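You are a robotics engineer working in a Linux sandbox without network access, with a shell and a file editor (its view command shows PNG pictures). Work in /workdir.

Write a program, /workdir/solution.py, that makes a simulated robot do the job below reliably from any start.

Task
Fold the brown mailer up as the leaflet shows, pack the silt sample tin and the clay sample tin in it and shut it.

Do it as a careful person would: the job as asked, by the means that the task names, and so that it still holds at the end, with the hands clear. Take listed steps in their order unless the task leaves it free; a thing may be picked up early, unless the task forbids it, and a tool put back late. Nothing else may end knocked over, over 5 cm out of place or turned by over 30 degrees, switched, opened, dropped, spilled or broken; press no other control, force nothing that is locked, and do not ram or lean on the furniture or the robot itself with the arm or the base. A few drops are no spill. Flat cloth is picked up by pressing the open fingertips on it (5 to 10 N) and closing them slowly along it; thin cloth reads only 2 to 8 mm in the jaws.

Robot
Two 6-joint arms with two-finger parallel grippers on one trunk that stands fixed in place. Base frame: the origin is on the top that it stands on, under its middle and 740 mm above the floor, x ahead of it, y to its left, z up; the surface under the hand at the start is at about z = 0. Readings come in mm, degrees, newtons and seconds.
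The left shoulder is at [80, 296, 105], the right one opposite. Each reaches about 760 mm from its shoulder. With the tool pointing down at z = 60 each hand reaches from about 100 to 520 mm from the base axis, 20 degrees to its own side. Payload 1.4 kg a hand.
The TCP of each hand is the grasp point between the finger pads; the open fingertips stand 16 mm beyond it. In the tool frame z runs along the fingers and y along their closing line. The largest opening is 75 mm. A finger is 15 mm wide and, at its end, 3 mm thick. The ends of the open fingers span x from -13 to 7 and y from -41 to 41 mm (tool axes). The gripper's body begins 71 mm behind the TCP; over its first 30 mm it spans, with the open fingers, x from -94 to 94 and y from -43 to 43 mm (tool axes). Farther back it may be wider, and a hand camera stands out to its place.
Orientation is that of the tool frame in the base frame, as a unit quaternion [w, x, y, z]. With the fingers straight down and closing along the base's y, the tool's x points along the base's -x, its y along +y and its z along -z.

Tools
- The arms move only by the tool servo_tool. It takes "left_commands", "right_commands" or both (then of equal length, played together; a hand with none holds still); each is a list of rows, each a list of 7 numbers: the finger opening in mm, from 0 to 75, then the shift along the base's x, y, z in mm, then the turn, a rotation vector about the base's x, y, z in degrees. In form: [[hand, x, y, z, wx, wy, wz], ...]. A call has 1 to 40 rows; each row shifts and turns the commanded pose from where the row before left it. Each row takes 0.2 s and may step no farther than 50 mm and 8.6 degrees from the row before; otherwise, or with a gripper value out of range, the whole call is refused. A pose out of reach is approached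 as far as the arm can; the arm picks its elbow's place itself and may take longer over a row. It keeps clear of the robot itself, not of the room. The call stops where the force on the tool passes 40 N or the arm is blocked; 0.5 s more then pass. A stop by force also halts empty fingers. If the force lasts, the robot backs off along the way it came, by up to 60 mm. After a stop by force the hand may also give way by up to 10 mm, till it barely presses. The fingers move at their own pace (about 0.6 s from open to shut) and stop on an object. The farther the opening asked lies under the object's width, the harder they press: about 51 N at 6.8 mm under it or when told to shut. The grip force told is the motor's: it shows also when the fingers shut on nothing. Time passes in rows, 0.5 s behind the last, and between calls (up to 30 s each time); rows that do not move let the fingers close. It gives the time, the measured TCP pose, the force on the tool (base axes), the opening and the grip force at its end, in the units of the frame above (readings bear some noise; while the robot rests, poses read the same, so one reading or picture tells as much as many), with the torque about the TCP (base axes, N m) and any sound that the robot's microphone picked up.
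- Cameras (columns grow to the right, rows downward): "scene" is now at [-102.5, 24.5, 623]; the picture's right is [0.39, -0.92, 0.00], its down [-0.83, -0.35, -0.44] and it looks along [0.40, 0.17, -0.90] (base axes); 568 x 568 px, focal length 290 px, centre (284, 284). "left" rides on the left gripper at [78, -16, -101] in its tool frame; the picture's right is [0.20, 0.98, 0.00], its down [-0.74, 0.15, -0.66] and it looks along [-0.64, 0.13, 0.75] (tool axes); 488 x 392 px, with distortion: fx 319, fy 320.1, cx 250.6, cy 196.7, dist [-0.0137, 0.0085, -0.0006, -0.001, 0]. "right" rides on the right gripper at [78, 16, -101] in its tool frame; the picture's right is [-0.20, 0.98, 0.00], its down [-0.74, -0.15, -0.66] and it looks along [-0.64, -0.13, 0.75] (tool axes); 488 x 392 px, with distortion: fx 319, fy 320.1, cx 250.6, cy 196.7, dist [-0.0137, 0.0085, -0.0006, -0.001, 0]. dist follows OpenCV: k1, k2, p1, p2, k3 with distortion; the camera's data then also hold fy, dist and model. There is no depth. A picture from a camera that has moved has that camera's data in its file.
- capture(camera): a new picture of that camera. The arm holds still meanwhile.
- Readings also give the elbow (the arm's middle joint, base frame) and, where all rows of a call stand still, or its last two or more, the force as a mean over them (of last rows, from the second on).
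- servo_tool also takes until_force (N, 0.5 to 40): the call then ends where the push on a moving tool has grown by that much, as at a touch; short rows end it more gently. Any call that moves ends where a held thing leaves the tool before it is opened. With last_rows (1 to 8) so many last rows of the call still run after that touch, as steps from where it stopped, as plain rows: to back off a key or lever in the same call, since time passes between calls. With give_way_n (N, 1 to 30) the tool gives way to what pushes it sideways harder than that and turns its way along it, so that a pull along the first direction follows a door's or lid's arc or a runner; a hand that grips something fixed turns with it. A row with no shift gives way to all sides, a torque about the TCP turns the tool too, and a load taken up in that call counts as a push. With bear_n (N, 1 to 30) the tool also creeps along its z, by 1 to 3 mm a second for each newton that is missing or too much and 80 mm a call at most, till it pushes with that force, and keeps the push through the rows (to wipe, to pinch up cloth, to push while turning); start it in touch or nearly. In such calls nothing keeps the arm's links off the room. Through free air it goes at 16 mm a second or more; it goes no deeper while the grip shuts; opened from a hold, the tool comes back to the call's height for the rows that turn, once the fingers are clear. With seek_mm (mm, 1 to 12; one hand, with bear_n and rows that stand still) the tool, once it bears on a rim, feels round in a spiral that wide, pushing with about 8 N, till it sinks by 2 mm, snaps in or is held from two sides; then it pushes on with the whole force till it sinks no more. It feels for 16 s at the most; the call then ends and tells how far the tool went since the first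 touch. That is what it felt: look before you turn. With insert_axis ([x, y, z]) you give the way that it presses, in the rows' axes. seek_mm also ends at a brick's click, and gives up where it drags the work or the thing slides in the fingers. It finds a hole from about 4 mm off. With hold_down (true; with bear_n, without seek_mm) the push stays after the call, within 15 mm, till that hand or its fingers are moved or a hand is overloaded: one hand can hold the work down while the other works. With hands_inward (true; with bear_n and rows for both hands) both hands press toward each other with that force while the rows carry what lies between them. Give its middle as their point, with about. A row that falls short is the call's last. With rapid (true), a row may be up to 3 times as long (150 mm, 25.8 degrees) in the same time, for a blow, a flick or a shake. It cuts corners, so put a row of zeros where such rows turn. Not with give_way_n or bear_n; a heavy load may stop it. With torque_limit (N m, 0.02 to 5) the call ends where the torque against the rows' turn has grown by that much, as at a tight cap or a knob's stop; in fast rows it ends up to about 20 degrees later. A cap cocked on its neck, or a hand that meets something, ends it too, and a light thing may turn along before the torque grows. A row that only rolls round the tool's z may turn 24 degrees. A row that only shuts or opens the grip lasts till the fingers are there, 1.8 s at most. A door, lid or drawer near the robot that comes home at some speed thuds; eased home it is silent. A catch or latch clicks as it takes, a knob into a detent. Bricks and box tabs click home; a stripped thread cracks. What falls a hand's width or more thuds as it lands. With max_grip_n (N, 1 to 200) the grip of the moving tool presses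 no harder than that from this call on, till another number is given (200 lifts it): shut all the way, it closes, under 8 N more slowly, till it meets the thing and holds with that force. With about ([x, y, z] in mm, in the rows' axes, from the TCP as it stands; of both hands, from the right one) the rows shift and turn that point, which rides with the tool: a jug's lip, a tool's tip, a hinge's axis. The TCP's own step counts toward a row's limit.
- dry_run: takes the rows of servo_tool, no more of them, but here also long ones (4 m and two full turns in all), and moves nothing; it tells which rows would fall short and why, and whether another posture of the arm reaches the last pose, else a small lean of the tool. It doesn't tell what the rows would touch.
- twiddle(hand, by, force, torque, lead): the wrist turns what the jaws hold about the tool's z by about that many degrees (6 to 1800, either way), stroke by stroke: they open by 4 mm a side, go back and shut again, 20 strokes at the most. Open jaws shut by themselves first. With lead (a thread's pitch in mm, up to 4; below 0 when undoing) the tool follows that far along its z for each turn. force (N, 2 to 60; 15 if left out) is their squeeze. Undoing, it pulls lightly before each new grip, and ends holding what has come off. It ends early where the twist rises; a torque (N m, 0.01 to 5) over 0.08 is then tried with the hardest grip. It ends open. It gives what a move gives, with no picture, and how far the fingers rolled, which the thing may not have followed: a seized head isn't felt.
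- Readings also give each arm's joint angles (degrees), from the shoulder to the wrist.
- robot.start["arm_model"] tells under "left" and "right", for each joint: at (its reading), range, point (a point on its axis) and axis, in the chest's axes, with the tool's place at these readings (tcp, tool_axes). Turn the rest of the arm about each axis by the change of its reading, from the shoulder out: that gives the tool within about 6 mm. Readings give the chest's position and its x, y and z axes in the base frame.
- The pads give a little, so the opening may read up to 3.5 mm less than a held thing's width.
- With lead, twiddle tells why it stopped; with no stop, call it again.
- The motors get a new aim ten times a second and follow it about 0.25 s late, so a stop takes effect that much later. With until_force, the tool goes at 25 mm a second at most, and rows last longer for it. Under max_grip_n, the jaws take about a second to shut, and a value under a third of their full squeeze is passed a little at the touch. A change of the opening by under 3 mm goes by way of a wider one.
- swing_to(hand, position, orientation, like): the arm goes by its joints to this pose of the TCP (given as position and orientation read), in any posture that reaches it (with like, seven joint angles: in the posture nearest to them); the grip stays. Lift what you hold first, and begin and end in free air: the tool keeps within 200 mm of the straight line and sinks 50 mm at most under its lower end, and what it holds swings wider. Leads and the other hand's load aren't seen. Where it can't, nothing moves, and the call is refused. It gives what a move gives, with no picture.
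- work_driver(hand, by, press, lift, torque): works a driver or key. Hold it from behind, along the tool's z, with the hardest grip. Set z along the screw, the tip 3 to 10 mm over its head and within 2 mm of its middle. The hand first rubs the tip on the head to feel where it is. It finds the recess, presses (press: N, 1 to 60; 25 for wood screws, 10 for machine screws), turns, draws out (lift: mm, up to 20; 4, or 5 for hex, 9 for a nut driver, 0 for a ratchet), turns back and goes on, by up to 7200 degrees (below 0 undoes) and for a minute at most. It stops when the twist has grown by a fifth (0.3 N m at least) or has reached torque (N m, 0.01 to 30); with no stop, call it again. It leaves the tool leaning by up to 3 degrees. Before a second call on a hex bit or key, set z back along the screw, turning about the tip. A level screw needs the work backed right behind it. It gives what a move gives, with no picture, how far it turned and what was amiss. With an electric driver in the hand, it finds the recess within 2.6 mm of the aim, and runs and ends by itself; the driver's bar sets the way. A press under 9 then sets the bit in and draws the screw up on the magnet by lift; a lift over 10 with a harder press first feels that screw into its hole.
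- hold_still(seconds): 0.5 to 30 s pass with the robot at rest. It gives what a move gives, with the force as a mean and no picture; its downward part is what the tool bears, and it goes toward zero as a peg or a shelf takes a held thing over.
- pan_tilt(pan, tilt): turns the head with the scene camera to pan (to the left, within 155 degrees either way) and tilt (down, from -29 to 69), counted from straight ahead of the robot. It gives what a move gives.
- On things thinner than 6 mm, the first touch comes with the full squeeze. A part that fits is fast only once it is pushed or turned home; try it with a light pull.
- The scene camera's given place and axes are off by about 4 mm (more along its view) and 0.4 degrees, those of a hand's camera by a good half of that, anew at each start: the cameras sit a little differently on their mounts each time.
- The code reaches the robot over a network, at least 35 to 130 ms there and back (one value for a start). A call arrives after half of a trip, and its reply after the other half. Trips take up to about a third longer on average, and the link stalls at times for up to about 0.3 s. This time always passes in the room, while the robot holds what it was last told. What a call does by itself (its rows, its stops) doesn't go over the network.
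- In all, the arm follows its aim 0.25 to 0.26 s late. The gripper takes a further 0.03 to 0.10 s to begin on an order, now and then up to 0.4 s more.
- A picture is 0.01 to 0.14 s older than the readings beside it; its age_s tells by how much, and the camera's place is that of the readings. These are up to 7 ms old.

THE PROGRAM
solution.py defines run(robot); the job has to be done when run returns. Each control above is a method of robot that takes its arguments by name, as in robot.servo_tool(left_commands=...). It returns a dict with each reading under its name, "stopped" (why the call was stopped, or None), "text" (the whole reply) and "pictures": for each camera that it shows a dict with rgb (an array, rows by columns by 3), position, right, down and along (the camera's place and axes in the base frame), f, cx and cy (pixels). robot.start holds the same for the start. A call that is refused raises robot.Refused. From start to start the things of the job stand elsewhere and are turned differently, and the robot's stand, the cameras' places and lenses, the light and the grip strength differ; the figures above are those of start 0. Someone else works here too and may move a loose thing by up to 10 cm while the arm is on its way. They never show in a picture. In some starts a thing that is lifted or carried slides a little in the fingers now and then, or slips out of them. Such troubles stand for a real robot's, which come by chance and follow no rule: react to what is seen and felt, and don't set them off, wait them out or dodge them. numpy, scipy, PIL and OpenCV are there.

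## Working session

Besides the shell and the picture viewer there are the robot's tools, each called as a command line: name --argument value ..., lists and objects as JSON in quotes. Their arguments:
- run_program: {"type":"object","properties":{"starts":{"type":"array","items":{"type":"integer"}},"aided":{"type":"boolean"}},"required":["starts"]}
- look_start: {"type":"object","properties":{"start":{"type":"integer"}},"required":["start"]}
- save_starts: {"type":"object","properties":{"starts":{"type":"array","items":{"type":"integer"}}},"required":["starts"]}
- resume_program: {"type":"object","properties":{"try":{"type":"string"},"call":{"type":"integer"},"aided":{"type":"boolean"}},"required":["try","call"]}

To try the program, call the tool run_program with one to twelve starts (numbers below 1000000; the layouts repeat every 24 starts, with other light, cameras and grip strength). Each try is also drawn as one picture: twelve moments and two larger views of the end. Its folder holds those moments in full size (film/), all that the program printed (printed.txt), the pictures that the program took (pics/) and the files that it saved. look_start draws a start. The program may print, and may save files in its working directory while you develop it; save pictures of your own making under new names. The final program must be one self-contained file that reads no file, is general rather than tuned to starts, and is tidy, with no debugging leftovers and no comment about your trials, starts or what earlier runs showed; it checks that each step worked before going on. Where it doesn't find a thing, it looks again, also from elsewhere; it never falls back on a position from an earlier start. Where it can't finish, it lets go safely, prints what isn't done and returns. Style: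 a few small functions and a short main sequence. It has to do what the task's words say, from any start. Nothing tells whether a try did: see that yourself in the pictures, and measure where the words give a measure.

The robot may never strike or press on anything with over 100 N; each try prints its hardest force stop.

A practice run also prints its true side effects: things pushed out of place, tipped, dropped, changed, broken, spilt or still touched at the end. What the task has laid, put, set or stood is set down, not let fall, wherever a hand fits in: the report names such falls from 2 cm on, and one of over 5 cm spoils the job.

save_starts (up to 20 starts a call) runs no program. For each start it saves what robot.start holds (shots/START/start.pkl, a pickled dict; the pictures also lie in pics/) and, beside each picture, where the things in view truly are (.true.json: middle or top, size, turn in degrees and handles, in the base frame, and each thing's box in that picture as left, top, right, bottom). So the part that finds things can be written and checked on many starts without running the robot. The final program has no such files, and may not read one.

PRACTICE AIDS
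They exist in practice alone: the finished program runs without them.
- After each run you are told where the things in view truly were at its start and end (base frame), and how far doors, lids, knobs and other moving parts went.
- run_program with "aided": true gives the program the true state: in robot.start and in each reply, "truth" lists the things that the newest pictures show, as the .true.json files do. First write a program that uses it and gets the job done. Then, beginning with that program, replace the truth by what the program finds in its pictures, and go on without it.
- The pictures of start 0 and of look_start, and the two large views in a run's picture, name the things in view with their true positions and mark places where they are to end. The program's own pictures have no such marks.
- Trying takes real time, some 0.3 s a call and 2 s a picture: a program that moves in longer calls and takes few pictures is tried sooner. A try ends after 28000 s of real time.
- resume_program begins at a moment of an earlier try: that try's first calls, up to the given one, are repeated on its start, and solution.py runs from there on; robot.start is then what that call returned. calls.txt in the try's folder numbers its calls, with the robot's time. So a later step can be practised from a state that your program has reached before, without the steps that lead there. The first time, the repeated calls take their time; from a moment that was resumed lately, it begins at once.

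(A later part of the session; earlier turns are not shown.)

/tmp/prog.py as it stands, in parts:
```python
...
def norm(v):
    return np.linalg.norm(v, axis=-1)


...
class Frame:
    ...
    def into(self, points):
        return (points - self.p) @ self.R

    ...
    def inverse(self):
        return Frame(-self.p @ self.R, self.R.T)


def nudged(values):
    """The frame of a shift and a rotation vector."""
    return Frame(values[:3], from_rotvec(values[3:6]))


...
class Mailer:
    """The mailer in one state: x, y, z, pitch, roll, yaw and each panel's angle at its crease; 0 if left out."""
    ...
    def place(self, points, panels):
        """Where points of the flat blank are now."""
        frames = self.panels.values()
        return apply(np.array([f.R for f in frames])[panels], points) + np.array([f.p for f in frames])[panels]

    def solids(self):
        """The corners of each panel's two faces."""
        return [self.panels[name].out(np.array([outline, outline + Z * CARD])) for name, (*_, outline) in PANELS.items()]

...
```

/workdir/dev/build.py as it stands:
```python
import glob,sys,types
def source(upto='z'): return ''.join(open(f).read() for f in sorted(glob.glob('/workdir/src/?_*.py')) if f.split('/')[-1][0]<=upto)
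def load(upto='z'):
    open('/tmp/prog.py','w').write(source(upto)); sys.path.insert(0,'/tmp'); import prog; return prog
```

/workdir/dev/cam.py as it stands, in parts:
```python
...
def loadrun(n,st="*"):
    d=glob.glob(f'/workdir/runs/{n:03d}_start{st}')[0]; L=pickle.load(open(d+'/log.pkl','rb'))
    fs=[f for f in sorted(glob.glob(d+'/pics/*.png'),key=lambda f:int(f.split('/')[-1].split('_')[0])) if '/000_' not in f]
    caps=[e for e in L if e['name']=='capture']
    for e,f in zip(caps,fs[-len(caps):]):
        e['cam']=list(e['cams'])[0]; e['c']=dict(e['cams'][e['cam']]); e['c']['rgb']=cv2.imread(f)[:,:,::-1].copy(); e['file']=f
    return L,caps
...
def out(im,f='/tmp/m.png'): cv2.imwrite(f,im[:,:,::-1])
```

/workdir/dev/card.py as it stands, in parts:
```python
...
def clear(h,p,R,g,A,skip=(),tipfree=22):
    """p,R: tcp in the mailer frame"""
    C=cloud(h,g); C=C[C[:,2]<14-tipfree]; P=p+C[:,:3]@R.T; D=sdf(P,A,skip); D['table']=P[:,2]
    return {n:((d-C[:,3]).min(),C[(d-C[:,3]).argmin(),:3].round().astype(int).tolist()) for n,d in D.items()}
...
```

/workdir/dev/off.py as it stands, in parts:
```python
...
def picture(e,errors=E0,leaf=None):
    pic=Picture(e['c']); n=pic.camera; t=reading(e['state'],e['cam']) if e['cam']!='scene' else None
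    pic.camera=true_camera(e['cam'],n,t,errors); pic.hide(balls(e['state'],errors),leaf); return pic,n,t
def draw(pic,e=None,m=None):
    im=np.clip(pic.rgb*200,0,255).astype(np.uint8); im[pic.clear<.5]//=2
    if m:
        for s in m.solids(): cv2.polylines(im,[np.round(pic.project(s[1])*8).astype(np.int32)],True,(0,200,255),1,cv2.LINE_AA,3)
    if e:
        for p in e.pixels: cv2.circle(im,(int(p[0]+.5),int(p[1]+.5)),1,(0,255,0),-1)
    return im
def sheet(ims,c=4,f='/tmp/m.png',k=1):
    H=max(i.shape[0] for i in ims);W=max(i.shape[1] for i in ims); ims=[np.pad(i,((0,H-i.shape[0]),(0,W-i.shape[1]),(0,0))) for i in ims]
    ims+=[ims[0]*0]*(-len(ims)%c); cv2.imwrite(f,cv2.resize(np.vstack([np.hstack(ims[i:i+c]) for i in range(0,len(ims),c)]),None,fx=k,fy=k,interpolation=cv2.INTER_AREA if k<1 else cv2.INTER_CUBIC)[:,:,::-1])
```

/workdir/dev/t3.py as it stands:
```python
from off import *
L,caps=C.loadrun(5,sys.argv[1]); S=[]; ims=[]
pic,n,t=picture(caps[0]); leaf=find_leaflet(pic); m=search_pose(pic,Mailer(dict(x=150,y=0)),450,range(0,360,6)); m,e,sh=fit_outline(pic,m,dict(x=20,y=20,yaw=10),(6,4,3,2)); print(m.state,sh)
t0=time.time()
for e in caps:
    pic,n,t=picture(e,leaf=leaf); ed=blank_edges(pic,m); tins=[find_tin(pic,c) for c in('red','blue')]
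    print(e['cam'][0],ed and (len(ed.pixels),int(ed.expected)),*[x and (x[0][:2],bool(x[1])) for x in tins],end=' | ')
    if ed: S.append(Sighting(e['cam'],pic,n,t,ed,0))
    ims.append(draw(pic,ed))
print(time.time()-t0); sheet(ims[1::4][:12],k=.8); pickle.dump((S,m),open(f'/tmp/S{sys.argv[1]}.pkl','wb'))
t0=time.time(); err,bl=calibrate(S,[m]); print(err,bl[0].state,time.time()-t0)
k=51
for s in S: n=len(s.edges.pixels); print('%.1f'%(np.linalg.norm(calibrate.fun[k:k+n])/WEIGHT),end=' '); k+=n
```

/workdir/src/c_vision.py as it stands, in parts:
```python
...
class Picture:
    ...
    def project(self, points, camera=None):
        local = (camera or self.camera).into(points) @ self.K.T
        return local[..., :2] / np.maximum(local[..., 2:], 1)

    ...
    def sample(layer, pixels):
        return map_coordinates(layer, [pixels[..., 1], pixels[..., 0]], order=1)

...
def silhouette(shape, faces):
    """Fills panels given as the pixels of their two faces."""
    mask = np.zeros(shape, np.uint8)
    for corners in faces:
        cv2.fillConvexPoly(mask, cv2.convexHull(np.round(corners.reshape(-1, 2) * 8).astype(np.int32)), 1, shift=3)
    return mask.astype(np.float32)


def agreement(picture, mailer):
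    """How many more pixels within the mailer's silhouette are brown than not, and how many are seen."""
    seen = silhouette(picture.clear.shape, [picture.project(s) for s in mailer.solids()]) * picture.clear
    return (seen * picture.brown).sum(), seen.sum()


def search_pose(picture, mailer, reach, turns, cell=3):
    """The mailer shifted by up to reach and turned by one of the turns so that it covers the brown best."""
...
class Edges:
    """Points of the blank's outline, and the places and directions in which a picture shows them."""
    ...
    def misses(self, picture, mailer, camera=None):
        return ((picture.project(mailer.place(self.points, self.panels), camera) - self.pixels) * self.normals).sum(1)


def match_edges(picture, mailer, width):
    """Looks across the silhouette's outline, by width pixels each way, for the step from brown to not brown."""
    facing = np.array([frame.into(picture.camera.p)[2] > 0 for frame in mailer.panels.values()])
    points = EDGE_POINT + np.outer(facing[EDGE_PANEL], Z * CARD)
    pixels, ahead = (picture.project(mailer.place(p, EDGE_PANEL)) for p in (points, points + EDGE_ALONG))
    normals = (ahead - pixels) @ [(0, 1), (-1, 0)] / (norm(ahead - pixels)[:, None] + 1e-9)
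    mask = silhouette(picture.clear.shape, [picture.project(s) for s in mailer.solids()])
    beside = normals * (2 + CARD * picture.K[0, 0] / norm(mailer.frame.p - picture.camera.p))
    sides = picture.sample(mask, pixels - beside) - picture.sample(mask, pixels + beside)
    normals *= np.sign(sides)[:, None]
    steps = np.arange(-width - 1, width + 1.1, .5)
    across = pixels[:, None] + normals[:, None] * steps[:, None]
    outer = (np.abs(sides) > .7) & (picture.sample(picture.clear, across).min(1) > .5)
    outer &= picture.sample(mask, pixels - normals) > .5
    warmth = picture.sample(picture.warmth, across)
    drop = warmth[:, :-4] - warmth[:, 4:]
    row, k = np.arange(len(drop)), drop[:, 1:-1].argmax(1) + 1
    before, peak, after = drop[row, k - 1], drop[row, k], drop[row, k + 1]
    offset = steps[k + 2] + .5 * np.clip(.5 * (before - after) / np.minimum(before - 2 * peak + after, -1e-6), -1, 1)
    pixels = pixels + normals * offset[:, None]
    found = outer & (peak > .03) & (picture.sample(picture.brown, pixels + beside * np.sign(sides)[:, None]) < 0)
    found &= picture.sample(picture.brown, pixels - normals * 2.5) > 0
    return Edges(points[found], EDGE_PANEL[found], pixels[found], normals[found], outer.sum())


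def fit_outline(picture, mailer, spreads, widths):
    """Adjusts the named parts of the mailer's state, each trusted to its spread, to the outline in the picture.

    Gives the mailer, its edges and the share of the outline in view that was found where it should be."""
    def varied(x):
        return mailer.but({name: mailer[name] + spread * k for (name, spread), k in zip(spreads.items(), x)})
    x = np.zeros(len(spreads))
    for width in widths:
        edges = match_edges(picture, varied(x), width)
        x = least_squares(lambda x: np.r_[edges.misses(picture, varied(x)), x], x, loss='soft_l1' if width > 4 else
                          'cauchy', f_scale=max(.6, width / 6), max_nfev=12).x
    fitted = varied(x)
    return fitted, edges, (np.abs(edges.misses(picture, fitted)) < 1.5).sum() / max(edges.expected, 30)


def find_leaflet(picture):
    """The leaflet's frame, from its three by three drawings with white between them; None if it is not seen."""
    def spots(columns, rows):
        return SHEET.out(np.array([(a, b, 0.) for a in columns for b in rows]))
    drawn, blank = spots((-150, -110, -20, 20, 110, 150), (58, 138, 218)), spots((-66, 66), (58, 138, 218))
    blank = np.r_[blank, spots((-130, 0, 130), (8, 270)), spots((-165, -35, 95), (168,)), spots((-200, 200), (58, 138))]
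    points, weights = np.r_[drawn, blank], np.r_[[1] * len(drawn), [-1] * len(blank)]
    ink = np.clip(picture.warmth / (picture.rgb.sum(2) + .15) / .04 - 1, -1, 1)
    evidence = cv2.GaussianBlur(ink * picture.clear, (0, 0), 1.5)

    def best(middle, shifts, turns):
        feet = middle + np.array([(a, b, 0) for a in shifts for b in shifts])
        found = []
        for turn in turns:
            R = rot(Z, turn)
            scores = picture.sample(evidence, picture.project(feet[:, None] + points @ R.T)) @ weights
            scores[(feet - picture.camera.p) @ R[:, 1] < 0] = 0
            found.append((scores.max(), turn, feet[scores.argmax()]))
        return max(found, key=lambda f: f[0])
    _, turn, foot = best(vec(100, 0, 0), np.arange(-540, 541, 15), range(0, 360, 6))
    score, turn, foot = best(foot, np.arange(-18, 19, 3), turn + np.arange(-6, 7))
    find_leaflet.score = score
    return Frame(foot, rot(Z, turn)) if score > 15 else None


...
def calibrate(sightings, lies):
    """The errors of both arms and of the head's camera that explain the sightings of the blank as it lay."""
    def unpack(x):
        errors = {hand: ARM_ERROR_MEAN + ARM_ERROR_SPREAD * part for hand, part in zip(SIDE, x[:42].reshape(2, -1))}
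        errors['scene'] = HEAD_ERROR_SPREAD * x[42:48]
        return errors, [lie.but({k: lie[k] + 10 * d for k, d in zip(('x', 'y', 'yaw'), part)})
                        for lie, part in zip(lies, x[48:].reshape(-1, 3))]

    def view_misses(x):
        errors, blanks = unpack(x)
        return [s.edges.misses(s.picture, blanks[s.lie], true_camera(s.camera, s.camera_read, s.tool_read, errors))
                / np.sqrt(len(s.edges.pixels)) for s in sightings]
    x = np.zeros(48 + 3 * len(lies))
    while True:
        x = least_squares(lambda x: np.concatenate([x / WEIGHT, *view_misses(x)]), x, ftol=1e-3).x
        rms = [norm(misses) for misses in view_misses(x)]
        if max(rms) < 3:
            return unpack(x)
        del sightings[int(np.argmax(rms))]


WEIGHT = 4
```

```bash
cd /workdir/src; python3 - <<'E'
s=open('c_vision.py').read()
s=s.replace("x / WEIGHT","x / 2.5").replace("\n\nWEIGHT = 4\n","\n\n").replace("    find_leaflet.score = score\n","")
open('c_vision.py','w').write(s)
E
cd ../dev; cat >> off.py <<'E'
NAMES={'front wall':'front','back wall':'back','lid':'lid','tuck flap':'flap'}
for h in SIDE: NAMES.update({f'{h} front ear':f'{h} front ear',f'{h} back ear':f'{h} back ear',f'{h} lid wing':f'{h} wing',f'{h} outer wall':f'{h} wall',f'{h} wall top':f'{h} rim',f'{h} inner wall':f'{h} lining'})
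def true_mailer(known):
    t=known['brown mailer']; return Mailer(dict(x=t['centre'][0],y=t['centre'][1],yaw=t['yaw'],**{NAMES[k]:v['now'] for k,v in known.items() if k in NAMES}))
E
cat > t5.py <<'E'
from off import *
S,m=pickle.load(open('/tmp/S18.pkl','rb')); err,bl=calibrate(S[::2],[m]); G=bl[0].frame@Mailer(dict(x=149,y=2,yaw=-61.2)).frame.inverse(); leaf=find_leaflet(S[0].picture if 0 else picture(C.loadrun(5,'18')[1][0])[0])
ims=[]; rng=np.random.default_rng(0)
for r in (42,44,45,56,57,62,64,68,69,70,71,72,73):
    L,caps=C.loadrun(r)
    for e in caps:
        if e['cam']!='scene' or e['known']['brown mailer']['tilt']>2: continue
        T=true_mailer(e['known']); p=G.out(T.frame.p); T=T.but(dict(x=p[0],y=p[1])); pic,_,_=picture(e,err,leaf)
        m=T.but({k:T[k]+rng.normal()*s for k,s in dict(x=15,y=15,yaw=4,back=3).items()}); t0=time.time()
        m=search_pose(pic,m,120,range(-15,16,3))
        free=dict(x=10,y=10,yaw=5,back=4,lid=2,**{f'{h} wall':5 for h in SIDE},**{f'{h} wing':5 for h in SIDE},flap=5)
        f,ed,sh=fit_outline(pic,m,free,(4,3,2,2)); a=agreement(pic,f)
        print(r,e['n'],np.array([f[k]-T[k] for k in free]),len(ed.pixels),f'{sh:.2f} {a[0]/a[1]:.2f} {time.time()-t0:.1f}s')
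        u,v=pic.project(T.frame.p).astype(int); ims.append(draw(pic,ed,None)[v-110:v+50,u-100:u+100])
sheet(ims[::2][:20],5,k=1.8)
E
python3 t5.py
```

```text
42 101 [ 0.  -0.5 -0.3 -1.  -0.1  1.6  1.2  0.  -0.3  1.4] 166 0.98 0.77 0.2s
42 104 [  0.3  -1.1  -0.3   0.4  -0.5   1.9   0.5 -45.8 -17.   -2.8] 251 1.00 0.86 0.3s
44 110 [-0.3 -1.   0.4  0.7  0.2  0.8  0.2 -0.3  0.   0. ] 222 0.97 0.88 0.2s
44 131 [-0.5 -1.6 -0.4 -1.7  0.   1.8  0.8  0.   0.   0. ] 160 0.97 0.86 0.2s
44 133 [-0.5 -1.4 -0.5  3.3  0.   1.6  1.3  0.   0.   0. ] 147 0.97 0.85 0.2s
45 143 [ -3.3 -56.    3.1   1.1   0.    0.    1.9   0.    0.    0. ] 50 0.93 0.76 0.2s
45 149 [-4.  -2.2  1.4 -2.8  0.   0.  -1.6  0.   0.   0. ] 52 0.98 0.81 0.2s
56 162 [-0.4 -1.8 -0.3  2.4  0.1  1.4  0.2 -0.3  0.   0. ] 175 0.99 0.82 0.2s
56 165 [ -0.2  -1.   -0.5   1.6  -0.    0.    0.3 -14.1 -25.3   0. ] 353 1.00 0.93 0.2s
56 179 [ -0.5  -1.    0.3   7.5 -13.4  -0.1   0.8  -7.2  -5.9   6.7] 382 0.97 0.84 0.3s
56 198 [  0.7  -0.2  -0.1  20.1 -34.1  -1.3  -0.  -15.9   0.   12.6] 297 0.98 0.88 0.3s
57 178 [ 0.  -1.2  0.3  5.  -9.  -0.5  0.3 -6.6 -5.7  4.7] 353 0.98 0.87 0.2s
57 192 [  0.3  -0.4   0.4   5.3 -10.1  -0.8   0.   -7.1  -7.    4.9] 297 0.97 0.89 0.2s
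57 199 [ 0.5  0.9 -0.2  1.3 -3.5 -1.8  1.8 -6.2  0.   2. ] 267 0.98 0.89 0.3s
62 181 [-0.1 -1.   0.4  5.2 -9.8  0.9  0.4 -4.5 -4.5  6. ] 370 0.99 0.88 0.2s
62 186 [ 0.2 -1.8 -0.1 -0.8  0.  -0.1  0.   0.  -4.3  1.5] 214 1.00 0.84 0.2s
62 207 [ 0.2 -0.6 -0.2  3.8 -6.6 -1.  -0.1  0.  -9.5  0.6] 181 0.97 0.90 0.3s
62 214 [ 0.1 -0.7 -0.3  4.4 -8.2 -0.1  0.9 -4.3 -5.3  4.5] 396 0.99 0.87 0.2s
62 219 [-0.8  0.2 -0.8 -1.4  0.4 -2.3  2.9 -2.   0.   0. ] 168 0.98 0.80 0.2s
62 228 [ 0.2 -0.2 -0.5 -0.3 -0.2 -2.   0.1 -5.6  1.1 -0.2] 335 0.99 0.90 0.3s
62 232 [ 0.8 -1.2 -0.6 -0.7  0.9 -1.9  1.1  0.  -1.2 -1.4] 171 0.99 0.88 0.2s
64 221 [-0.1 -0.1  0.2  1.1 -4.1 -0.2  0.9 -2.1 -1.   5. ] 395 0.99 0.88 0.3s
64 226 [-0.2  0.3 -0.2 -0.8  0.2 -2.4  3.  -2.6  0.   0. ] 170 0.99 0.79 0.2s
64 235 [ 0.3  0.3 -0.7 -0.8  0.1 -1.8  0.  -4.5  1.   0.7] 337 0.99 0.90 0.2s
64 239 [ 0.8 -0.6 -0.7 -2.1  2.1 -1.7  0.6  0.   0.5  0.7] 172 0.99 0.87 0.3s
64 251 [-1.2  0.6 -0.5 -0.9  0.2 -1.1 -0.4  0.   0.   0.5] 82 0.94 0.81 0.2s
68 285 [-0.7  0.6 -0.7 -1.1  0.5 -1.9 -2.  -4.1  0.6  0.3] 351 0.97 0.89 0.2s
68 290 [ 1.   0.6  0.1 -0.5 -0.4 -0.9  0.  -4.8  0.   0.9] 205 0.99 0.86 0.2s
68 311 [ 0.2  0.2  0.4 -0.6 -0.5  0.4  0.  -3.8  0.   1.5] 192 0.97 0.84 0.2s
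68 321 [-0.1 -1.1  0.7  0.2 -2.9  0.9 -1.3 -0.3  2.1  5.6] 409 0.99 0.88 0.2s
68 326 [-0.5 -1.3  0.  -2.7 -0.3  0.9 -1.9  0.   3.5  0. ] 287 0.96 0.72 0.3s
68 335 [ 0.1 -0.6  0.6 -0.3 -1.3 -0.1 -3.1  2.5  0.3  3. ] 446 0.99 0.92 0.2s
68 339 [ 1.6  1.  -0.1 -0.7  0.3  0.5 -0.  -0.1  0.  -0.4] 132 1.00 0.85 0.2s
68 355 [ 2.9  1.   0.9 -0.  -0.2  2.2 -1.   0.   0.  -0.3] 80 1.00 0.82 0.2s
68 359 [ 0.2 -1.1 -0.5 -0.8 -0.5 -2.  -2.8  4.7 -0.4  2.5] 466 0.95 0.90 0.2s
69 367 [ 0.3 -1.8 -0.4 -0.2  0.1 -2.7 -1.6  5.4 -3.7  2.5] 518 0.97 0.82 0.2s
69 375 [-0.5 -1.  -0.3 -0.9 -0.1 -2.7 -1.6  6.2 -1.5  1.7] 495 0.96 0.74 0.2s
69 380 [ 1.5 -5.  -0.9 -3.7 -0.1  0.   3.   0.  -0.7  0. ] 221 0.98 0.76 0.2s
69 402 [ 0.1 -1.1  0.3  0.2 -0.7 -1.6 -0.7 -0.7 -4.5 -0.3] 377 0.98 0.73 0.2s
69 407 [ 1.8  3.2  0.7 -0.7  0.4  3.   0.  -7.6  0.   0.2] 256 0.95 0.70 0.3s
69 423 [ 0.2 -0.6 -0.3  3.1 -5.5 -1.4 -1.7 -5.8 -5.3 -1. ] 360 0.99 0.71 0.3s
70 367 [ 0.1 -0.6 -0.3 -0.4  0.3 -2.3 -2.4  5.4 -2.9  2.4] 528 0.96 0.82 0.3s
70 375 [ 0.2 -0.8 -0.3 -1.2 -0.2 -2.4 -2.5  7.5 -1.6  2.3] 498 0.95 0.75 0.2s
70 380 [ 1.5 -5.5 -0.3 -3.  -0.2  0.   3.4  0.  -4.3  0. ] 244 0.97 0.77 0.2s
70 398 [ 0.4 -2.8 -0.3  0.1 -0.6 -3.8  0.8  1.8 -3.4  1.6] 421 0.96 0.72 0.3s
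70 403 [  2.5   6.    1.   -0.4   1.    5.3   0.  -13.8   0.    0.8] 341 0.97 0.66 0.3s
70 415 [ 0.9  0.4  0.5  2.4 -4.2 -0.2 -2.6 -6.  -0.3  0.7] 414 0.95 0.72 0.2s
70 435 [ 0.1 -1.   0.  -0.1  3.3 -1.1 -0.7  1.8  1.6  0. ] 342 0.99 0.87 0.3s
71 367 [ 0.1 -1.2 -0.7 -0.3  0.4 -2.3 -2.3  4.6 -2.4  2.1] 515 0.98 0.82 0.3s
71 375 [-0.  -0.5 -0.2 -0.7 -0.9 -1.8 -4.1  5.7 -1.5  2.4] 466 0.96 0.74 0.2s
71 380 [  1.9  -5.2  -1.4  -1.6  -0.1   0.    4.    0.  -10.3   0. ] 260 0.96 0.77 0.3s
71 401 [ 0.7 -0.6  0.5  0.  -0.5 -1.4 -0.9 -1.   0.2  1.2] 415 0.99 0.71 0.3s
71 406 [  2.1   5.9   1.1  -0.1   0.4   5.    0.  -12.6   0.    0.9] 324 0.98 0.66 0.3s
71 421 [ 0.7  0.8 -0.1  3.3 -5.3 -0.1 -2.6 -0.5 -1.6  1.3] 452 0.95 0.70 0.2s
71 442 [ -0.   -2.1   0.3   0.2   0.9  -3.2   0.3   0.    6.2 -16.2] 376 0.98 0.86 0.2s
73 378 [  1.1  -7.6  -1.1   0.2   0.1   0.    5.4   0.  -14.1  -0.3] 317 0.92 0.74 0.3s
73 398 [  1.7   6.5   1.5  -0.2   0.7   5.6   0.  -15.    0.    0.8] 345 0.93 0.68 0.3s
73 417 [ 0.7  1.3  0.3 -0.1  0.3  0.8 -4.1  0.   0.  -3.6] 413 0.95 0.84 0.2s
```

View /tmp/m.png

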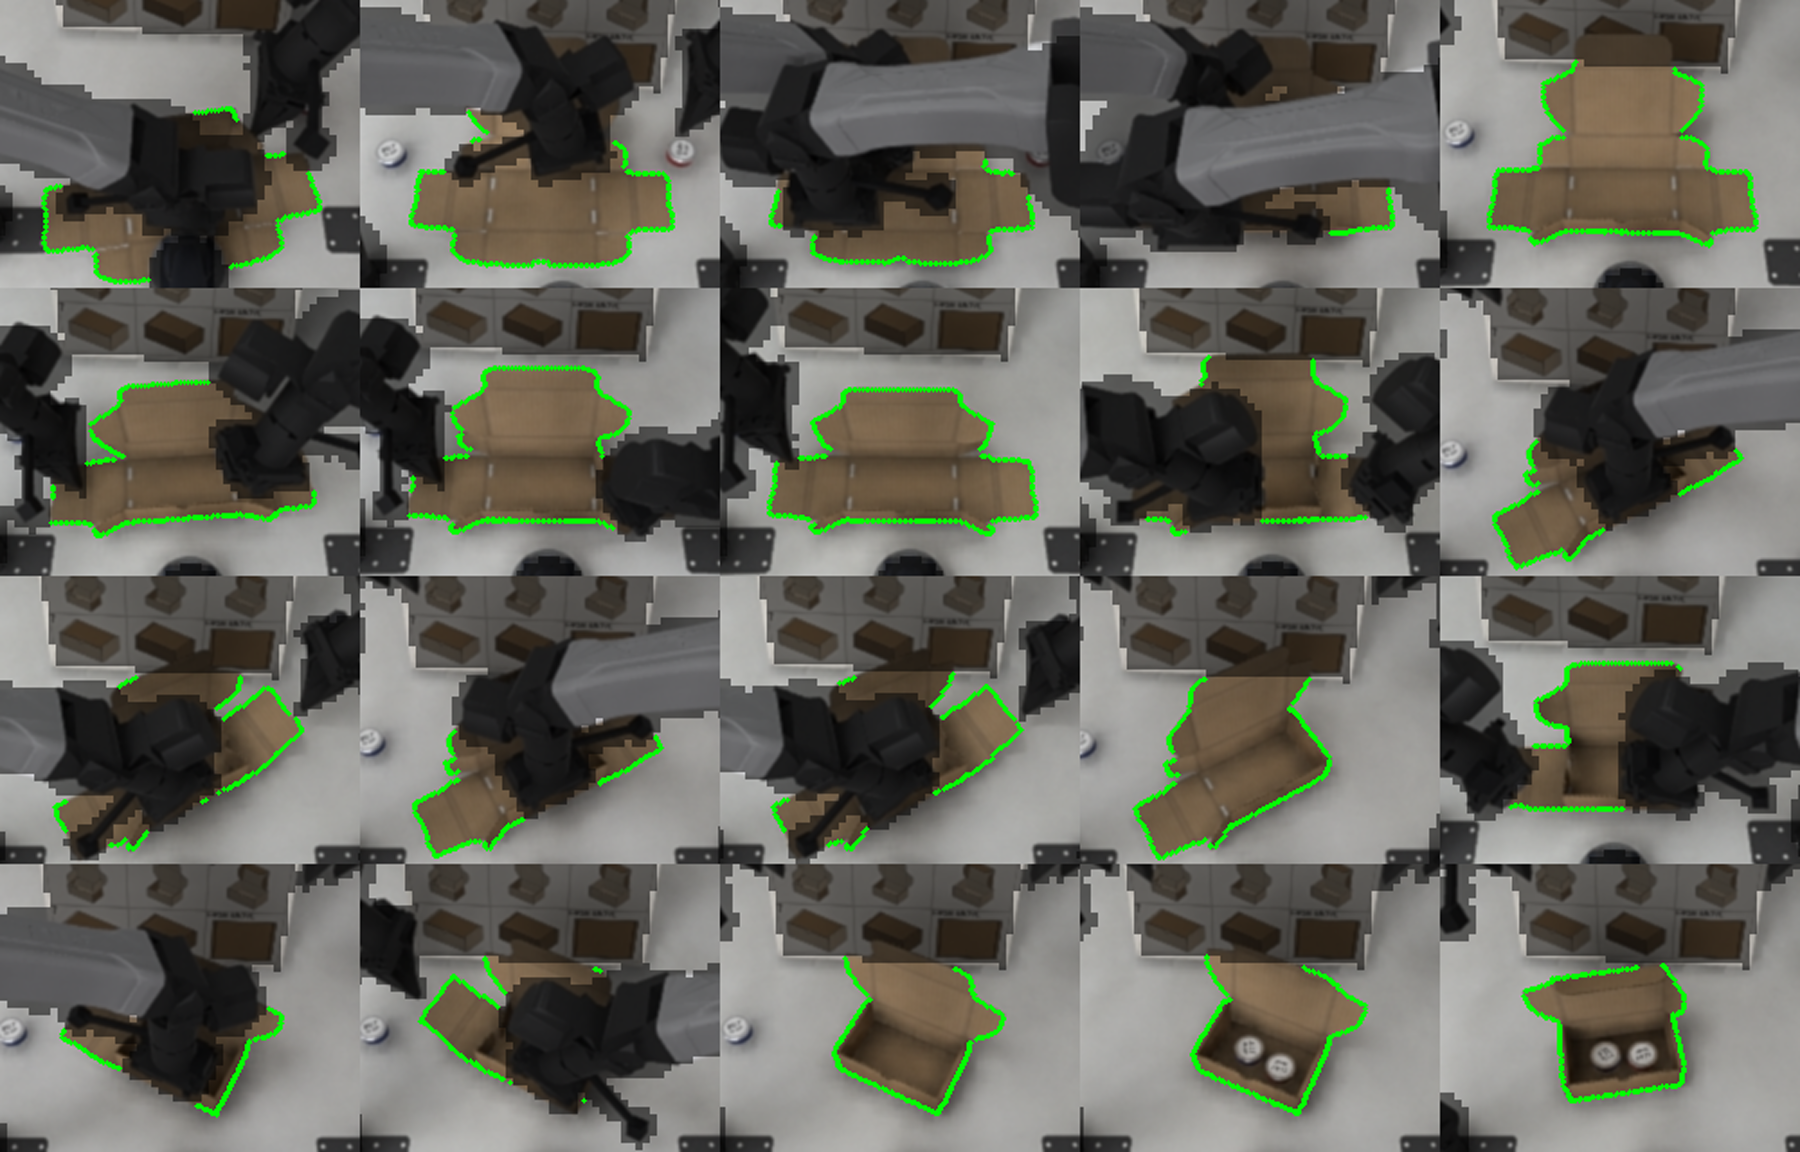

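```bash
cd /workdir/dev; cat > t6.py <<'E'
from off import *
S,m=pickle.load(open('/tmp/S18.pkl','rb')); err,bl=calibrate(S[::2],[m]); G=bl[0].frame@Mailer(dict(x=149,y=2,yaw=-61.2)).frame.inverse(); leaf=find_leaflet(picture(C.loadrun(5,'18')[1][0])[0])
D=[]
for r in (5,28,42,44,56,57,62,64,68,69,71,73):
    L,caps=C.loadrun(r,'18')
    for e in caps:
        if e['cam']!='scene' or e['known']['brown mailer']['tilt']>1: continue
        T=true_mailer(e['known']); p=G.out(T.frame.p); pic,n,_=picture(e,err,leaf); f,ed,sh=fit_outline(pic,T.but(dict(x=p[0],y=p[1])),dict(x=2,y=2,yaw=1),(3,3))
        if len(ed.pixels)>200: D.append((pic,n,T,ed))
print(len(D)); P0=dict(P.PANELS)
def res(x,split=False):
    for k,(a,c,ax,o) in P0.items(): P.PANELS[k]=(a,c*[1,1,0]+Z*x[6],ax,o)
    r=[ed.misses(pic,Mailer(T.state),n@nudged(x[:6]))+x[7] for pic,n,T,ed in D]
    return r if split else np.concatenate(r+[x[:6]/HEAD_ERROR_SPREAD])
x=least_squares(res,np.r_[np.zeros(6),1.5,0],loss='soft_l1',f_scale=.4).x; np.set_printoptions(precision=2); print(x, np.std(res(x)))
r=res(x,True); names=list(PANELS)
for k,nm in enumerate(names):
    o=[]
    for lo,hi in((-1,30),(30,200)):
        v=np.concatenate([a[d[3].panels==k] for a,d in zip(r,D) if lo<max(d[2]['back'] if 'wall' not in nm and 'rim' not in nm and 'lining' not in nm else d[2][nm.split()[0]+' wall'],0)<=hi]+[[0]]); o.append(f'{np.mean(v):.2f}±{np.std(v):.2f} n{len(v)}')
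    print(nm,o)
E
python3 t6.py; python3 - <<'E'
import pickle
e=pickle.load(open('/workdir/runs/073_start18/log.pkl','rb'))[-1]
for k in('brown mailer','right outer wall','right wall top','front wall','lid'): print(e['known'][k])
E
```

```text
35
[ 0.18  5.66  4.89  0.01 -0.14  0.07  1.61  0.14] 0.6261233490026514
base ['0.00±0.00 n1', '-0.11±0.30 n1468']
front ['0.90±1.07 n68', '0.38±0.45 n1555']
back ['0.66±0.51 n3', '-0.52±0.64 n253']
lid ['0.50±0.56 n20', '0.23±0.56 n380']
flap ['0.51±0.22 n175', '0.12±0.66 n958']
left front ear ['0.15±0.28 n48', '-0.11±0.73 n422']
left back ear ['0.27±0.21 n55', '-0.31±0.81 n218']
left wing ['-0.14±0.30 n94', '-0.52±0.44 n650']
left wall ['0.11±0.66 n184', '-0.26±0.57 n676']
left rim ['-0.06±0.53 n73', '-0.06±0.75 n425']
left lining ['0.12±0.41 n728', '0.14±0.54 n51']
right front ear ['0.23±0.23 n64', '-0.22±0.62 n437']
right back ear ['0.32±0.19 n48', '-0.46±0.58 n401']
right wing ['-0.18±0.30 n97', '-0.55±0.47 n691']
right wall ['0.02±0.58 n151', '0.07±0.75 n950']
right rim ['-0.06±0.38 n51', '-0.35±0.84 n344']
right lining ['0.17±0.34 n622', '-0.08±0.56 n99']
{'name': 'brown mailer', 'centre': [212.0, -45.0, 2.0], 'size': [176.0, 108.0, 3.0], 'yaw': -94.0, 'tilt': 0, 'foot_top_z': [0.0, 3.0]}
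{'name': 'brown mailer right outer wall', 'centre': [216.0, -43.0, 29.0], 'moves': 'turns', 'axis': [-1.0, -0.06, 0.0], 'pivot': [216.0, -42.0, 2.0], 'now': 89.5, 'shut_open': [90.0, 0.0]}
{'name': 'brown mailer right wall top', 'centre': [206.0, -130.0, 57.0], 'moves': 'turns', 'axis': [-1.0, 0.07, 0.0], 'pivot': [206.0, -134.0, 57.0], 'now': 81.1, 'shut_open': [90.0, 0.0]}
{'name': 'brown mailer front wall', 'centre': [158.0, -42.0, 29.0], 'moves': 'turns', 'axis': [0.07, 1.0, 0.0], 'pivot': [158.0, -42.0, 2.0], 'now': 89.0, 'shut_open': [90.0, 0.0]}
{'name': 'brown mailer lid', 'centre': [212.0, -45.0, 55.0], 'moves': 'turns', 'axis': [-0.07, -1.0, 0.0], 'pivot': [265.0, -49.0, 57.0], 'now': 90.8, 'shut_open': [90.0, 0.0]}
```

```bash
cd /workdir/src; python3 - <<'E'
s=open('c_vision.py').read()
a=s.index('def match_edges'); b=s.index('def fit_outline')
s=s[:a]+'''def outline_samples(picture, mailer):
    """The edge points on the silhouette: their numbers, places in the blank, pixels and outward normals."""
    under, over, ahead = (mailer.place(EDGE_POINT + d, EDGE_PANEL) for d in (0, Z * CARD, EDGE_ALONG))
    raised = under[:, 2] > 10
    under, over, ahead = map(picture.project, (under, over, ahead))
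    normals = (ahead - under) @ [(0, 1), (-1, 0)] / (norm(ahead - under)[:, None] + 1e-9)
    mask = silhouette(picture.clear.shape, [picture.project(s) for s in mailer.solids()])
    middle, beside = (under + over) / 2, normals * (2.5 + norm(over - under)[:, None] / 2)
    sides = picture.sample(mask, middle - beside) - picture.sample(mask, middle + beside)
    normals *= np.sign(sides)[:, None]
    # Near the table a cut edge lies in shade, so there the brown ends with the face that is turned to the camera.
    facing = np.array([frame.into(picture.camera.p)[2] > 0 for frame in mailer.panels.values()])[EDGE_PANEL]
    top = np.where(raised, ((over - under) * normals).sum(1) > 0, facing)[:, None]
    outer = np.abs(sides) > .7
    return EDGE_PANEL[outer], (EDGE_POINT + top * Z * CARD)[outer], np.where(top, over, under)[outer], normals[outer]


def match_edges(picture, mailer, width):
    """Looks across the silhouette's outline, by width pixels each way, for the step from brown to not brown."""
    panels, points, pixels, normals = outline_samples(picture, mailer)
    steps = np.arange(-width - 1, width + 1.1, .5)
    across = pixels[:, None] + normals[:, None] * steps[:, None]
    in_view = picture.sample(picture.clear, across).min(1) > .5
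    warmth = picture.sample(picture.warmth, across)
    drop = warmth[:, :-4] - warmth[:, 4:]
    row, k = np.arange(len(drop)), drop[:, 1:-1].argmax(1) + 1
    before, peak, after = drop[row, k - 1], drop[row, k], drop[row, k + 1]
    offset = steps[k + 2] + .5 * np.clip(.5 * (before - after) / np.minimum(before - 2 * peak + after, -1e-6), -1, 1)
    pixels = pixels + normals * offset[:, None]
    beyond = 2 + CARD * picture.K[0, 0] / norm(mailer.frame.p - picture.camera.p)
    found = in_view & (peak > .03) & (picture.sample(picture.brown, pixels + normals * beyond) < 0)
    found &= picture.sample(picture.brown, pixels - normals * 2.5) > 0
    return Edges(points[found], panels[found], pixels[found], normals[found], in_view.sum())


'''+s[b:]
open('c_vision.py','w').write(s)
E
cd ../dev; python3 t3.py 18 2>&1 | tail -3 | cut -c1-700 | head -2 | tail -1 >/dev/null; python3 t6.py | head -2; sed -i "s/free=dict(x=10.*/free=dict(x=10,y=10,yaw=5,back=4)/; s/print(r,e\['n'\],np.array(\[f\[k\]-T\[k\] for k in free\]).*/print(r,e['n'],np.array([f[k]-T[k] for k in free]),len(ed.pixels),end=' | ')/" t5.py; python3 t5.py
```

```text
39
[ 0.62  1.29  5.12 -0.35 -0.18  0.06  0.74  0.04] 0.5861536543443127
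42 101 [ 0.2 -0.2 -0.3  0.2] 165 | 42 104 [ 0.4 -1.3 -0.3 -0. ] 248 | 44 110 [-0.2 -1.   0.3  0.7] 223 | 44 131 [ 0.5 -1.5 -0.5 -1.6] 158 | 44 133 [ 0.5 -1.6 -0.6  3.3] 140 | 45 143 [ -3.1 -39.    2.2   1.1] 46 | 45 149 [-3.2 -1.8  0.8 -2.8] 55 | 56 162 [-0.2 -1.8 -0.3  2. ] 169 | 56 165 [-0.1 -1.3 -0.5  1.8] 350 | 56 179 [-0.3 -1.5  0.4  0.2] 361 | 56 198 [ 0.6 -0.1  0.  -0. ] 265 | 57 178 [-0.  -1.5  0.4  0.3] 354 | 57 192 [ 0.3 -0.2  0.5 -0. ] 288 | 57 199 [ 0.6  0.8 -0.   0. ] 262 | 62 181 [-0.  -1.   0.4  0.3] 375 | 62 186 [ 0.2 -2.4 -0.1  0.4] 217 | 62 207 [ 0.2 -0.3 -0.2 -0.3] 181 | 62 214 [ 0.3 -0.7 -0.2  0.3] 396 | 62 219 [-0.5 -0.1 -0.4 -0.6] 169 | 62 228 [ 0.2 -0.2 -0.2  0.2] 341 | 62 232 [ 0.8 -0.8 -0.2  0.3] 166 | 64 221 [0.  0.1 0.3 0.2] 397 | 64 226 [ 0.1 -0.1  0.2 -0.4] 172 | 64 235 [ 0.1  0.5 -0.4  0.1] 341 | 64 239 [ 0.6 -0.1 -0.4  0.3] 176 | 64 251 [-0.9  0.4 -0.3  0.2] 85 | 68 285 [-0.4  0.5 -0.4 -0. ] 353 | 68 290 [0.9 0.6 0.1 0.2] 206 | 68 311 [-0.1 -0.4 -0.   0.1] 187 | 68 321 [ 0.2 -1.2  0.5  0.3] 427 | 68 326 [-0.4 -1.  -0.2 -1.3] 239 | 68 335 [-0.1 -1.3  0.5  0.2] 422 | 68 339 [ 1.5  0.6 -0.4  0.1] 138 | 68 355 [ 1.3 -0.1 -0.3  0.1] 76 | 68 359 [ 0.3 -1.2 -0.3  0.3] 436 | 69 367 [ 0.6 -1.4 -0.2  0.6] 492 | 69 375 [-0.1 -0.6 -0.2  0.5] 460 | 69 380 [ 0.5 -1.5 -0.4  0.2] 206 | 69 402 [ 0.1 -0.6  0.   0.5] 441 | 69 407 [ 1.  -0.2 -0.3  0.1] 227 | 69 423 [ 0.3 -0.7 -0.1  0.3] 420 | 70 367 [ 0.3 -0.6  0.1  0.4] 498 | 70 375 [ 0.4 -0.9  0.1  0.4] 458 | 70 380 [ 0.7 -1.6  0.3  0.2] 202 | 70 398 [ 0.3 -0.7 -0.2  0.4] 475 | 70 403 [ 1.2  0.3 -0.7  0.5] 256 | 70 415 [ 1.1 -0.5  0.2  0.4] 457 | 70 435 [ 0.2 -0.7  0.1  1. ] 385 | 71 367 [ 0.2 -1.1 -0.5  0.6] 488 | 71 375 [ 0.1 -0.6 -0.   0.3] 439 | 71 380 [ 0.8 -0.9 -0.2  0.7] 212 | 71 401 [ 0.9 -0.3  0.4  0.5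] 462 | 71 406 [ 0.9  0.5 -0.4  0.5] 258 | 71 421 [ 0.9 -0.2 -0.2  0.4] 497 | 71 442 [ 0.1 -0.2  0.5  1.3] 409 | 73 378 [ 0.3 -1.9 -0.5 -0.9] 232 | 73 398 [0.8 0.6 0.1 0.5] 268 | 73 417 [ 0.5 -0.7  0.1  1.5] 467 | 
```

```bash
cd /workdir; for r in 044 045 055 056; do echo == $r; cat runs/${r}_start18/printed.txt | cut -c1-130 | head -28; done; head -5 runs/057_start18/printed.txt | cut -c1-130; python3 - <<'E'
import pickle,glob
seen=0
for f in sorted(glob.glob('runs/*/log.pkl')):
    for e in pickle.load(open(f,'rb')):
        t=e.get('text','')
        if 'short by' in t and seen<4 and e['name']=='servo_tool': seen+=1; print(f,e['n'],e['stopped'],[l for l in t.split('\n') if 'short' in l or 'commanded' in l])
E
```

```text
== 044
108  l [  7.8 152.2   9.3] F [ 0.1 -0.1 -1.9]  bw=43 fw=0 rfe=0 @195,31,15 -91 t15
  bw=44 llw=22 l=1 rlw=27 @193,31,2 -91 t0
114 land 4.2 l [-38.9  14.4   3.5] F [  3.   -2.7 -12.9]  bw=44 fw=0 lfe=0 rfe=0 @193,31,2 -91 t0
117 pin l [-43.1  11.9  -1.1] F [  0.   -5.  -20.9]  bw=44 fw=0 lfe=0 rfe=0 @193,31,2 -91 t0
119 land -0.4 r [ -22.5 -117.6   -0.7] F [ 0.1  2.1 -4.9]  bw=44 fw=0 lfe=0 rfe=0 @193,31,2 -91 t0
120  r [ -23.3 -103.4   -0. ] F [-0.5 16.4 -2. ]  bw=44 fw=0 lfe=0 rfe=0 @193,31,2 -91 t0
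121 fw:8 r [ -23.3 -102.7    6.8] F [-1.2 16.6  2.3]  bw=44 fw=7 lfe=0 rfe=0 @193,31,2 -91 t0
122 fw:14 r [ -23.3 -102.1   10.5] F [-1.6 16.3  3.8]  bw=44 fw=10 lfe=0 rfe=0 @193,31,2 -91 t0
123 fw:20 r [ -23.2 -100.9   16. ] F [-1.4 16.7  1.9]  bw=44 fw=16 lfe=0 rfe=0 @193,31,2 -91 t0
124 fw:25 r [-23.2 -99.7  19.1] F [-1.4 16.6  2.8]  bw=44 fw=20 lfe=0 rfe=0 @193,31,2 -91 t0
125 fw:30 r [-23.2 -98.4  23. ] F [-1.3 16.5  2.2]  bw=44 fw=24 lfe=0 rfe=0 @193,31,2 -90 t0
126 fw:35 r [-23.1 -96.4  26.8] F [-1.5 16.   1. ]  bw=44 fw=28 lfe=0 rfe=0 @193,31,2 -90 t0
127 fw:40 r [-23.  -94.3  30.7] F [-1.5 15.9 -0.8]  bw=44 fw=34 lfe=0 rfe=0 @193,31,2 -90 t0
128 fw:45 r [-29.2 -57.6  30.6] F [-1.   1.9  3.3]  bw=44 fw=11 lfe=0 rfe=0 @193,31,2 -90 t0
129 fw:50 r [-31.9 -55.   33.3] F [-0.8  1.8  1.2]  bw=44 fw=11 lfe=0 rfe=0 @193,31,2 -90 t0
130 fw:55 r [-32.6 -52.9  34.8] F [-0.5  1.5  2.1]  bw=44 fw=11 lfe=0 rfe=0 @193,31,2 -90 t0
  bw=44 fw=11 rlw=27 tf=14 @193,31,2 -90 t0
== 045
135  r [ -25.4 -122.1    2.4] F [-0.5  2.4 -1.9]  bw=44 fw=11 @193,31,2 -90 t0
136  r [ -23.8 -104.9    0.6] F [-0.7  7.2  3.3]  bw=44 fw=11 @193,31,2 -90 t0
137 fw:30.5 r [ -23.9 -100.2   13.8] F [-1.5 10.8  7.7]  bw=44 fw=25 @193,31,2 -90 t0
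138 fw:50 r [-23.6 -94.4  24.3] F [-2.   9.1  6.4]  bw=44 fw=38 @193,31,2 -90 t0
139 fw:70 r [-23.8 -89.5  28.9] F [-1.6 10.9  3.8]  bw=44 fw=44 @193,31,2 -90 t0
140 fw:95 r [-23.1 -67.9  36.5] F [-1.4 11.2 -0.9]  bw=44 fw=70 @193,31,2 -90 t0
141 fw:120 r [-24.5 -50.3  30.3] F [-1.7 10.   0.8]  bw=44 fw=94 @193,31,2 -90 t0
142 fw:140 r [-24.5 -37.8  21.8] F [-1.4  8.9 -0.6]  bw=44 fw=126 @193,31,2 -90 t0
144  r [-24.1 -35.7  20.6] F [-1.6  6.7  2.6]  bw=44 fw=132 @193,30,2 -90 t0
145  r [-24.1 -35.4  20.4] F [-1.4  6.2  3.2]  bw=44 fw=133 @194,30,2 -90 t0
146 fw:120 r [-23.9 -46.2  28.9] F [-1.5  1.6  8.1]  bw=44 fw=106 @193,30,2 -90 t0
147 fw:95 r [-23.5 -58.2  41.8] F [-1.4 -0.1  8.2]  bw=44 fw=87 @193,30,2 -90 t0
148 fw:80 r [-25.4 -66.1  68.5] F [-1.3  0.2  6.6]  bw=44 fw=79 @193,30,2 -90 t0
  bw=44 fw=79 rlw=27 tf=14 @193,30,2 -90 t0
== 055
146  r [-24.9 -40.   37.2] F [-0.5  4.1  2.5]  fw=112 lfe=0 rfe=0 @193,30,2 -90 t0
147  r [-24.2 -30.2  31.8] F [-1.   4.8  2.5]  fw=129 lfe=0 rfe=0 @193,30,2 -90 t0
148  r [-24.  -26.7  29. ] F [-1.   6.6 -0.2]  fw=135 lfe=-1 rfe=-1 @193,30,2 -90 t0
149  r [-23.7 -24.2  26.1] F [-1.4  9.4 -5.5]  fw=140 lfe=-10 rfe=-10 @193,30,2 -90 t0
150  r [-23.7 -21.3  22.6] F [ -1.7  10.9 -11.1]  fw=146 lfe=-24 rfe=-24 @193,30,2 -90 t0
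151  r [-23.5 -20.1  20.7] F [ -1.6  12.4 -15.8]  fw=148 lfe=-30 rfe=-30 @194,30,2 -90 t0
152  r [-23.4 -18.6  19.1] F [ -1.4  10.9 -12.1]  fw=152 lfe=-48 rfe=-48 @194,30,2 -90 t0
153  r [-25.9 -60.9  71. ] F [-1.2  0.3  9.4]  fw=91 lfe=-25 rfe=-25 @194,30,2 -90 t0
== 056
159 gap 2.2 r [ 27.3 -58.   26.4] F [-0.7  1.5  5.8]  bw=43 fw=91 l=0 rfe=-25 @189,30,2 -90 t0
162  r [ 27.3 -53.2  26. ] F [-1.1  1.2  1.4]  bw=43 fw=92 l=0 rbe=0 rfe=-25 @160,11,2 -90 t0
168 land 2.7 l [-154.6    8.8    1.8] F [  6.3  -2.6 -14.7]  bw=43 fw=91 l=0 rbe=0 @159,10,2 -90 t0
171 pin l [-156.4    9.2   -0.9] F [  0.3   2.5 -23.3]  bw=43 fw=91 l=0 rbe=0 @159,10,2 -90 t0
174  r [58.6 14.5 42.7] F [  1.   -1.5 -10.5]  bw=139 l=4 rbe=-4 rfe=-25 @159,10,2 -91 t0
175 bw:141 r [59.4  9.1 36.1] F [  0.2  -5.3 -15.6]  bw=145 l=5 rbe=-18 rfe=-25 @159,10,2 -91 t0
176 bw:152 r [61.9  3.9 28.9] F [ -2.2  -9.2 -26.5]  bw=151 fw=86 l=0 rbe=-33 rfe=-25 @159,10,2 -91 t0
177  r [60.1  3.3 25.8] F [  3.1  -5.6 -15.6]  bw=157 l=-8 rbe=-62 rfe=-25 @159,10,2 -91 t0
178  r [145.9  85.9 130.3] F [ 2.1 -0.1  1.4]  bw=96 l=0 rbe=-34 @159,10,2 -91 t0
181  r [122.9  46.4  23.3] F [-3.6 -3.3 -5.2]  bw=96 rfe=-25 @159,10,2 -91 t0
182 rbe:50 r [113.2  29.3  26. ] F [-24.3  -6.1 -23.1]  bw=95 rfe=-25 @159,10,2 -91 t0
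183 rbe:90 r [89.5 17.6 28.6] F [-24.3  -1.5 -22.8]  bw=92 rfe=-25 @159,10,2 -91 t0
184  r [89.4 17.5 28.6] F [-23.4  -1.5 -21.9]  bw=92 rfe=-25 @159,10,2 -91 t0
185  r [148.7  33.9  51.3] F [-11.7  -0.9 -12.2]  bw=92 rfe=-25 @159,10,2 -91 t0
187  r [96.7 17.4 25.7] F [-6.8  8.2 -9.2]  bw=93 rfe=-25 @159,9,2 -91 t0
188 rbe:110 r [97.6 19.4 23.9] F [-14.8  15.3 -19.2]  bw=93 rfe=-25 @160,10,1 -90 t0
189 rbe:145 r [94.  38.7 26.5] F [-18.9  17.1 -24.6]  bw=93 rfe=-25 @174,12,1 -86 t0
190  r [94.1 39.6 26.5] F [-18.2  14.2 -21.1]  bw=93 rfe=-25 @174,12,1 -86 t0
191  r [132.4   7.8  53.1] F [ -5.    9.7 -10.5]  fw=81 rfe=-25 @173,12,2 -86 t0
193  r [ 95.8 -27.6  24.7] F [-0.3  4.3  1.7]  fw=109 rfe=-12 @173,12,2 -86 t0
194 rfe:110 r [ 78.7 -25.9  24.7] F [-1.4  2.9  1.8]  fw=113 rfe=-12 @173,12,2 -86 t0
195 rfe:143 r [ 60.  -38.3  24.7] F [-0.6  2.1  1.9]  bw=91 fw=107 rfe=-16 @173,12,2 -86 t0
196  r [ 59.6 -38.2  24.9] F [-0.6  2.1  1.7]  bw=91 fw=107 rfe=-16 @173,12,2 -86 t0
197  r [103.5 -28.4  74.4] F [0.9 2.7 3.5]  fw=91 rfe=-14 @173,12,2 -86 t0
  fw=91 lbe=-34 lfe=-25 liw=1 llw=21 lwt=-1 rfe=-14 riw=1 rlw=21 rwt=1 @173,12,2 -86 t0
175  r [58.7  9.  33.5] F [ -3.7  -6.9 -23.7]  bw=148 fw=88 l=4 rbe=-22 rfe=-25 riw=0 row=0 rwt=-0 @159,10,2 -91 t0
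176  r [58.8  7.6 31.2] F [ -0.   -4.3 -16.2]  bw=151 fw=86 l=-1 rbe=-42 rfe=-25 riw=0 row=0 rwt=-0 @159,10,2 -91 t0
177  r [149.   85.5 130.6] F [-1.3 -1.6 -4.7]  bw=91 fw=86 l=1 rbe=-21 riw=0 row=0 rwt=-0 @159,10,2 -91 t0
180  r [123.6  48.1  22.9] F [-7.7 -4.8 -8.6]  rbe=19 rfe=-25 riw=0 row=0 rwt=-0 @159,10,2 -91 t0
181 rbe:50 r [113.5  27.2  25.6] F [-22.6  -5.7 -21.7]  rbe=50 rfe=-25 riw=0 row=0 rwt=-0 @159,10,2 -91 t0
runs/004_start18/log.pkl 8 None ['left hand out of reach, approached as far as the arm can: row 8 (row 8: the arm would meet the other arm; short by 1.0 mm and 7.0 degrees)']
runs/004_start18/log.pkl 12 None ['left hand out of reach, approached as far as the arm can: row 1 (row 1: the arm would meet the other arm; short by 3.0 mm and 7.0 degrees)']
runs/004_start18/log.pkl 14 None ['left hand out of reach, approached as far as the arm can: row 19 (row 19: joint 6 at its end (1 is at the shoulder); short by 4.0 mm and 7.0 degrees)']
runs/004_start18/log.pkl 16 None ['left hand out of reach, approached as far as the arm can: row 1 (row 1: joint 6 at its end (1 is at the shoulder); short by 4.0 mm and 7.0 degrees)']
```

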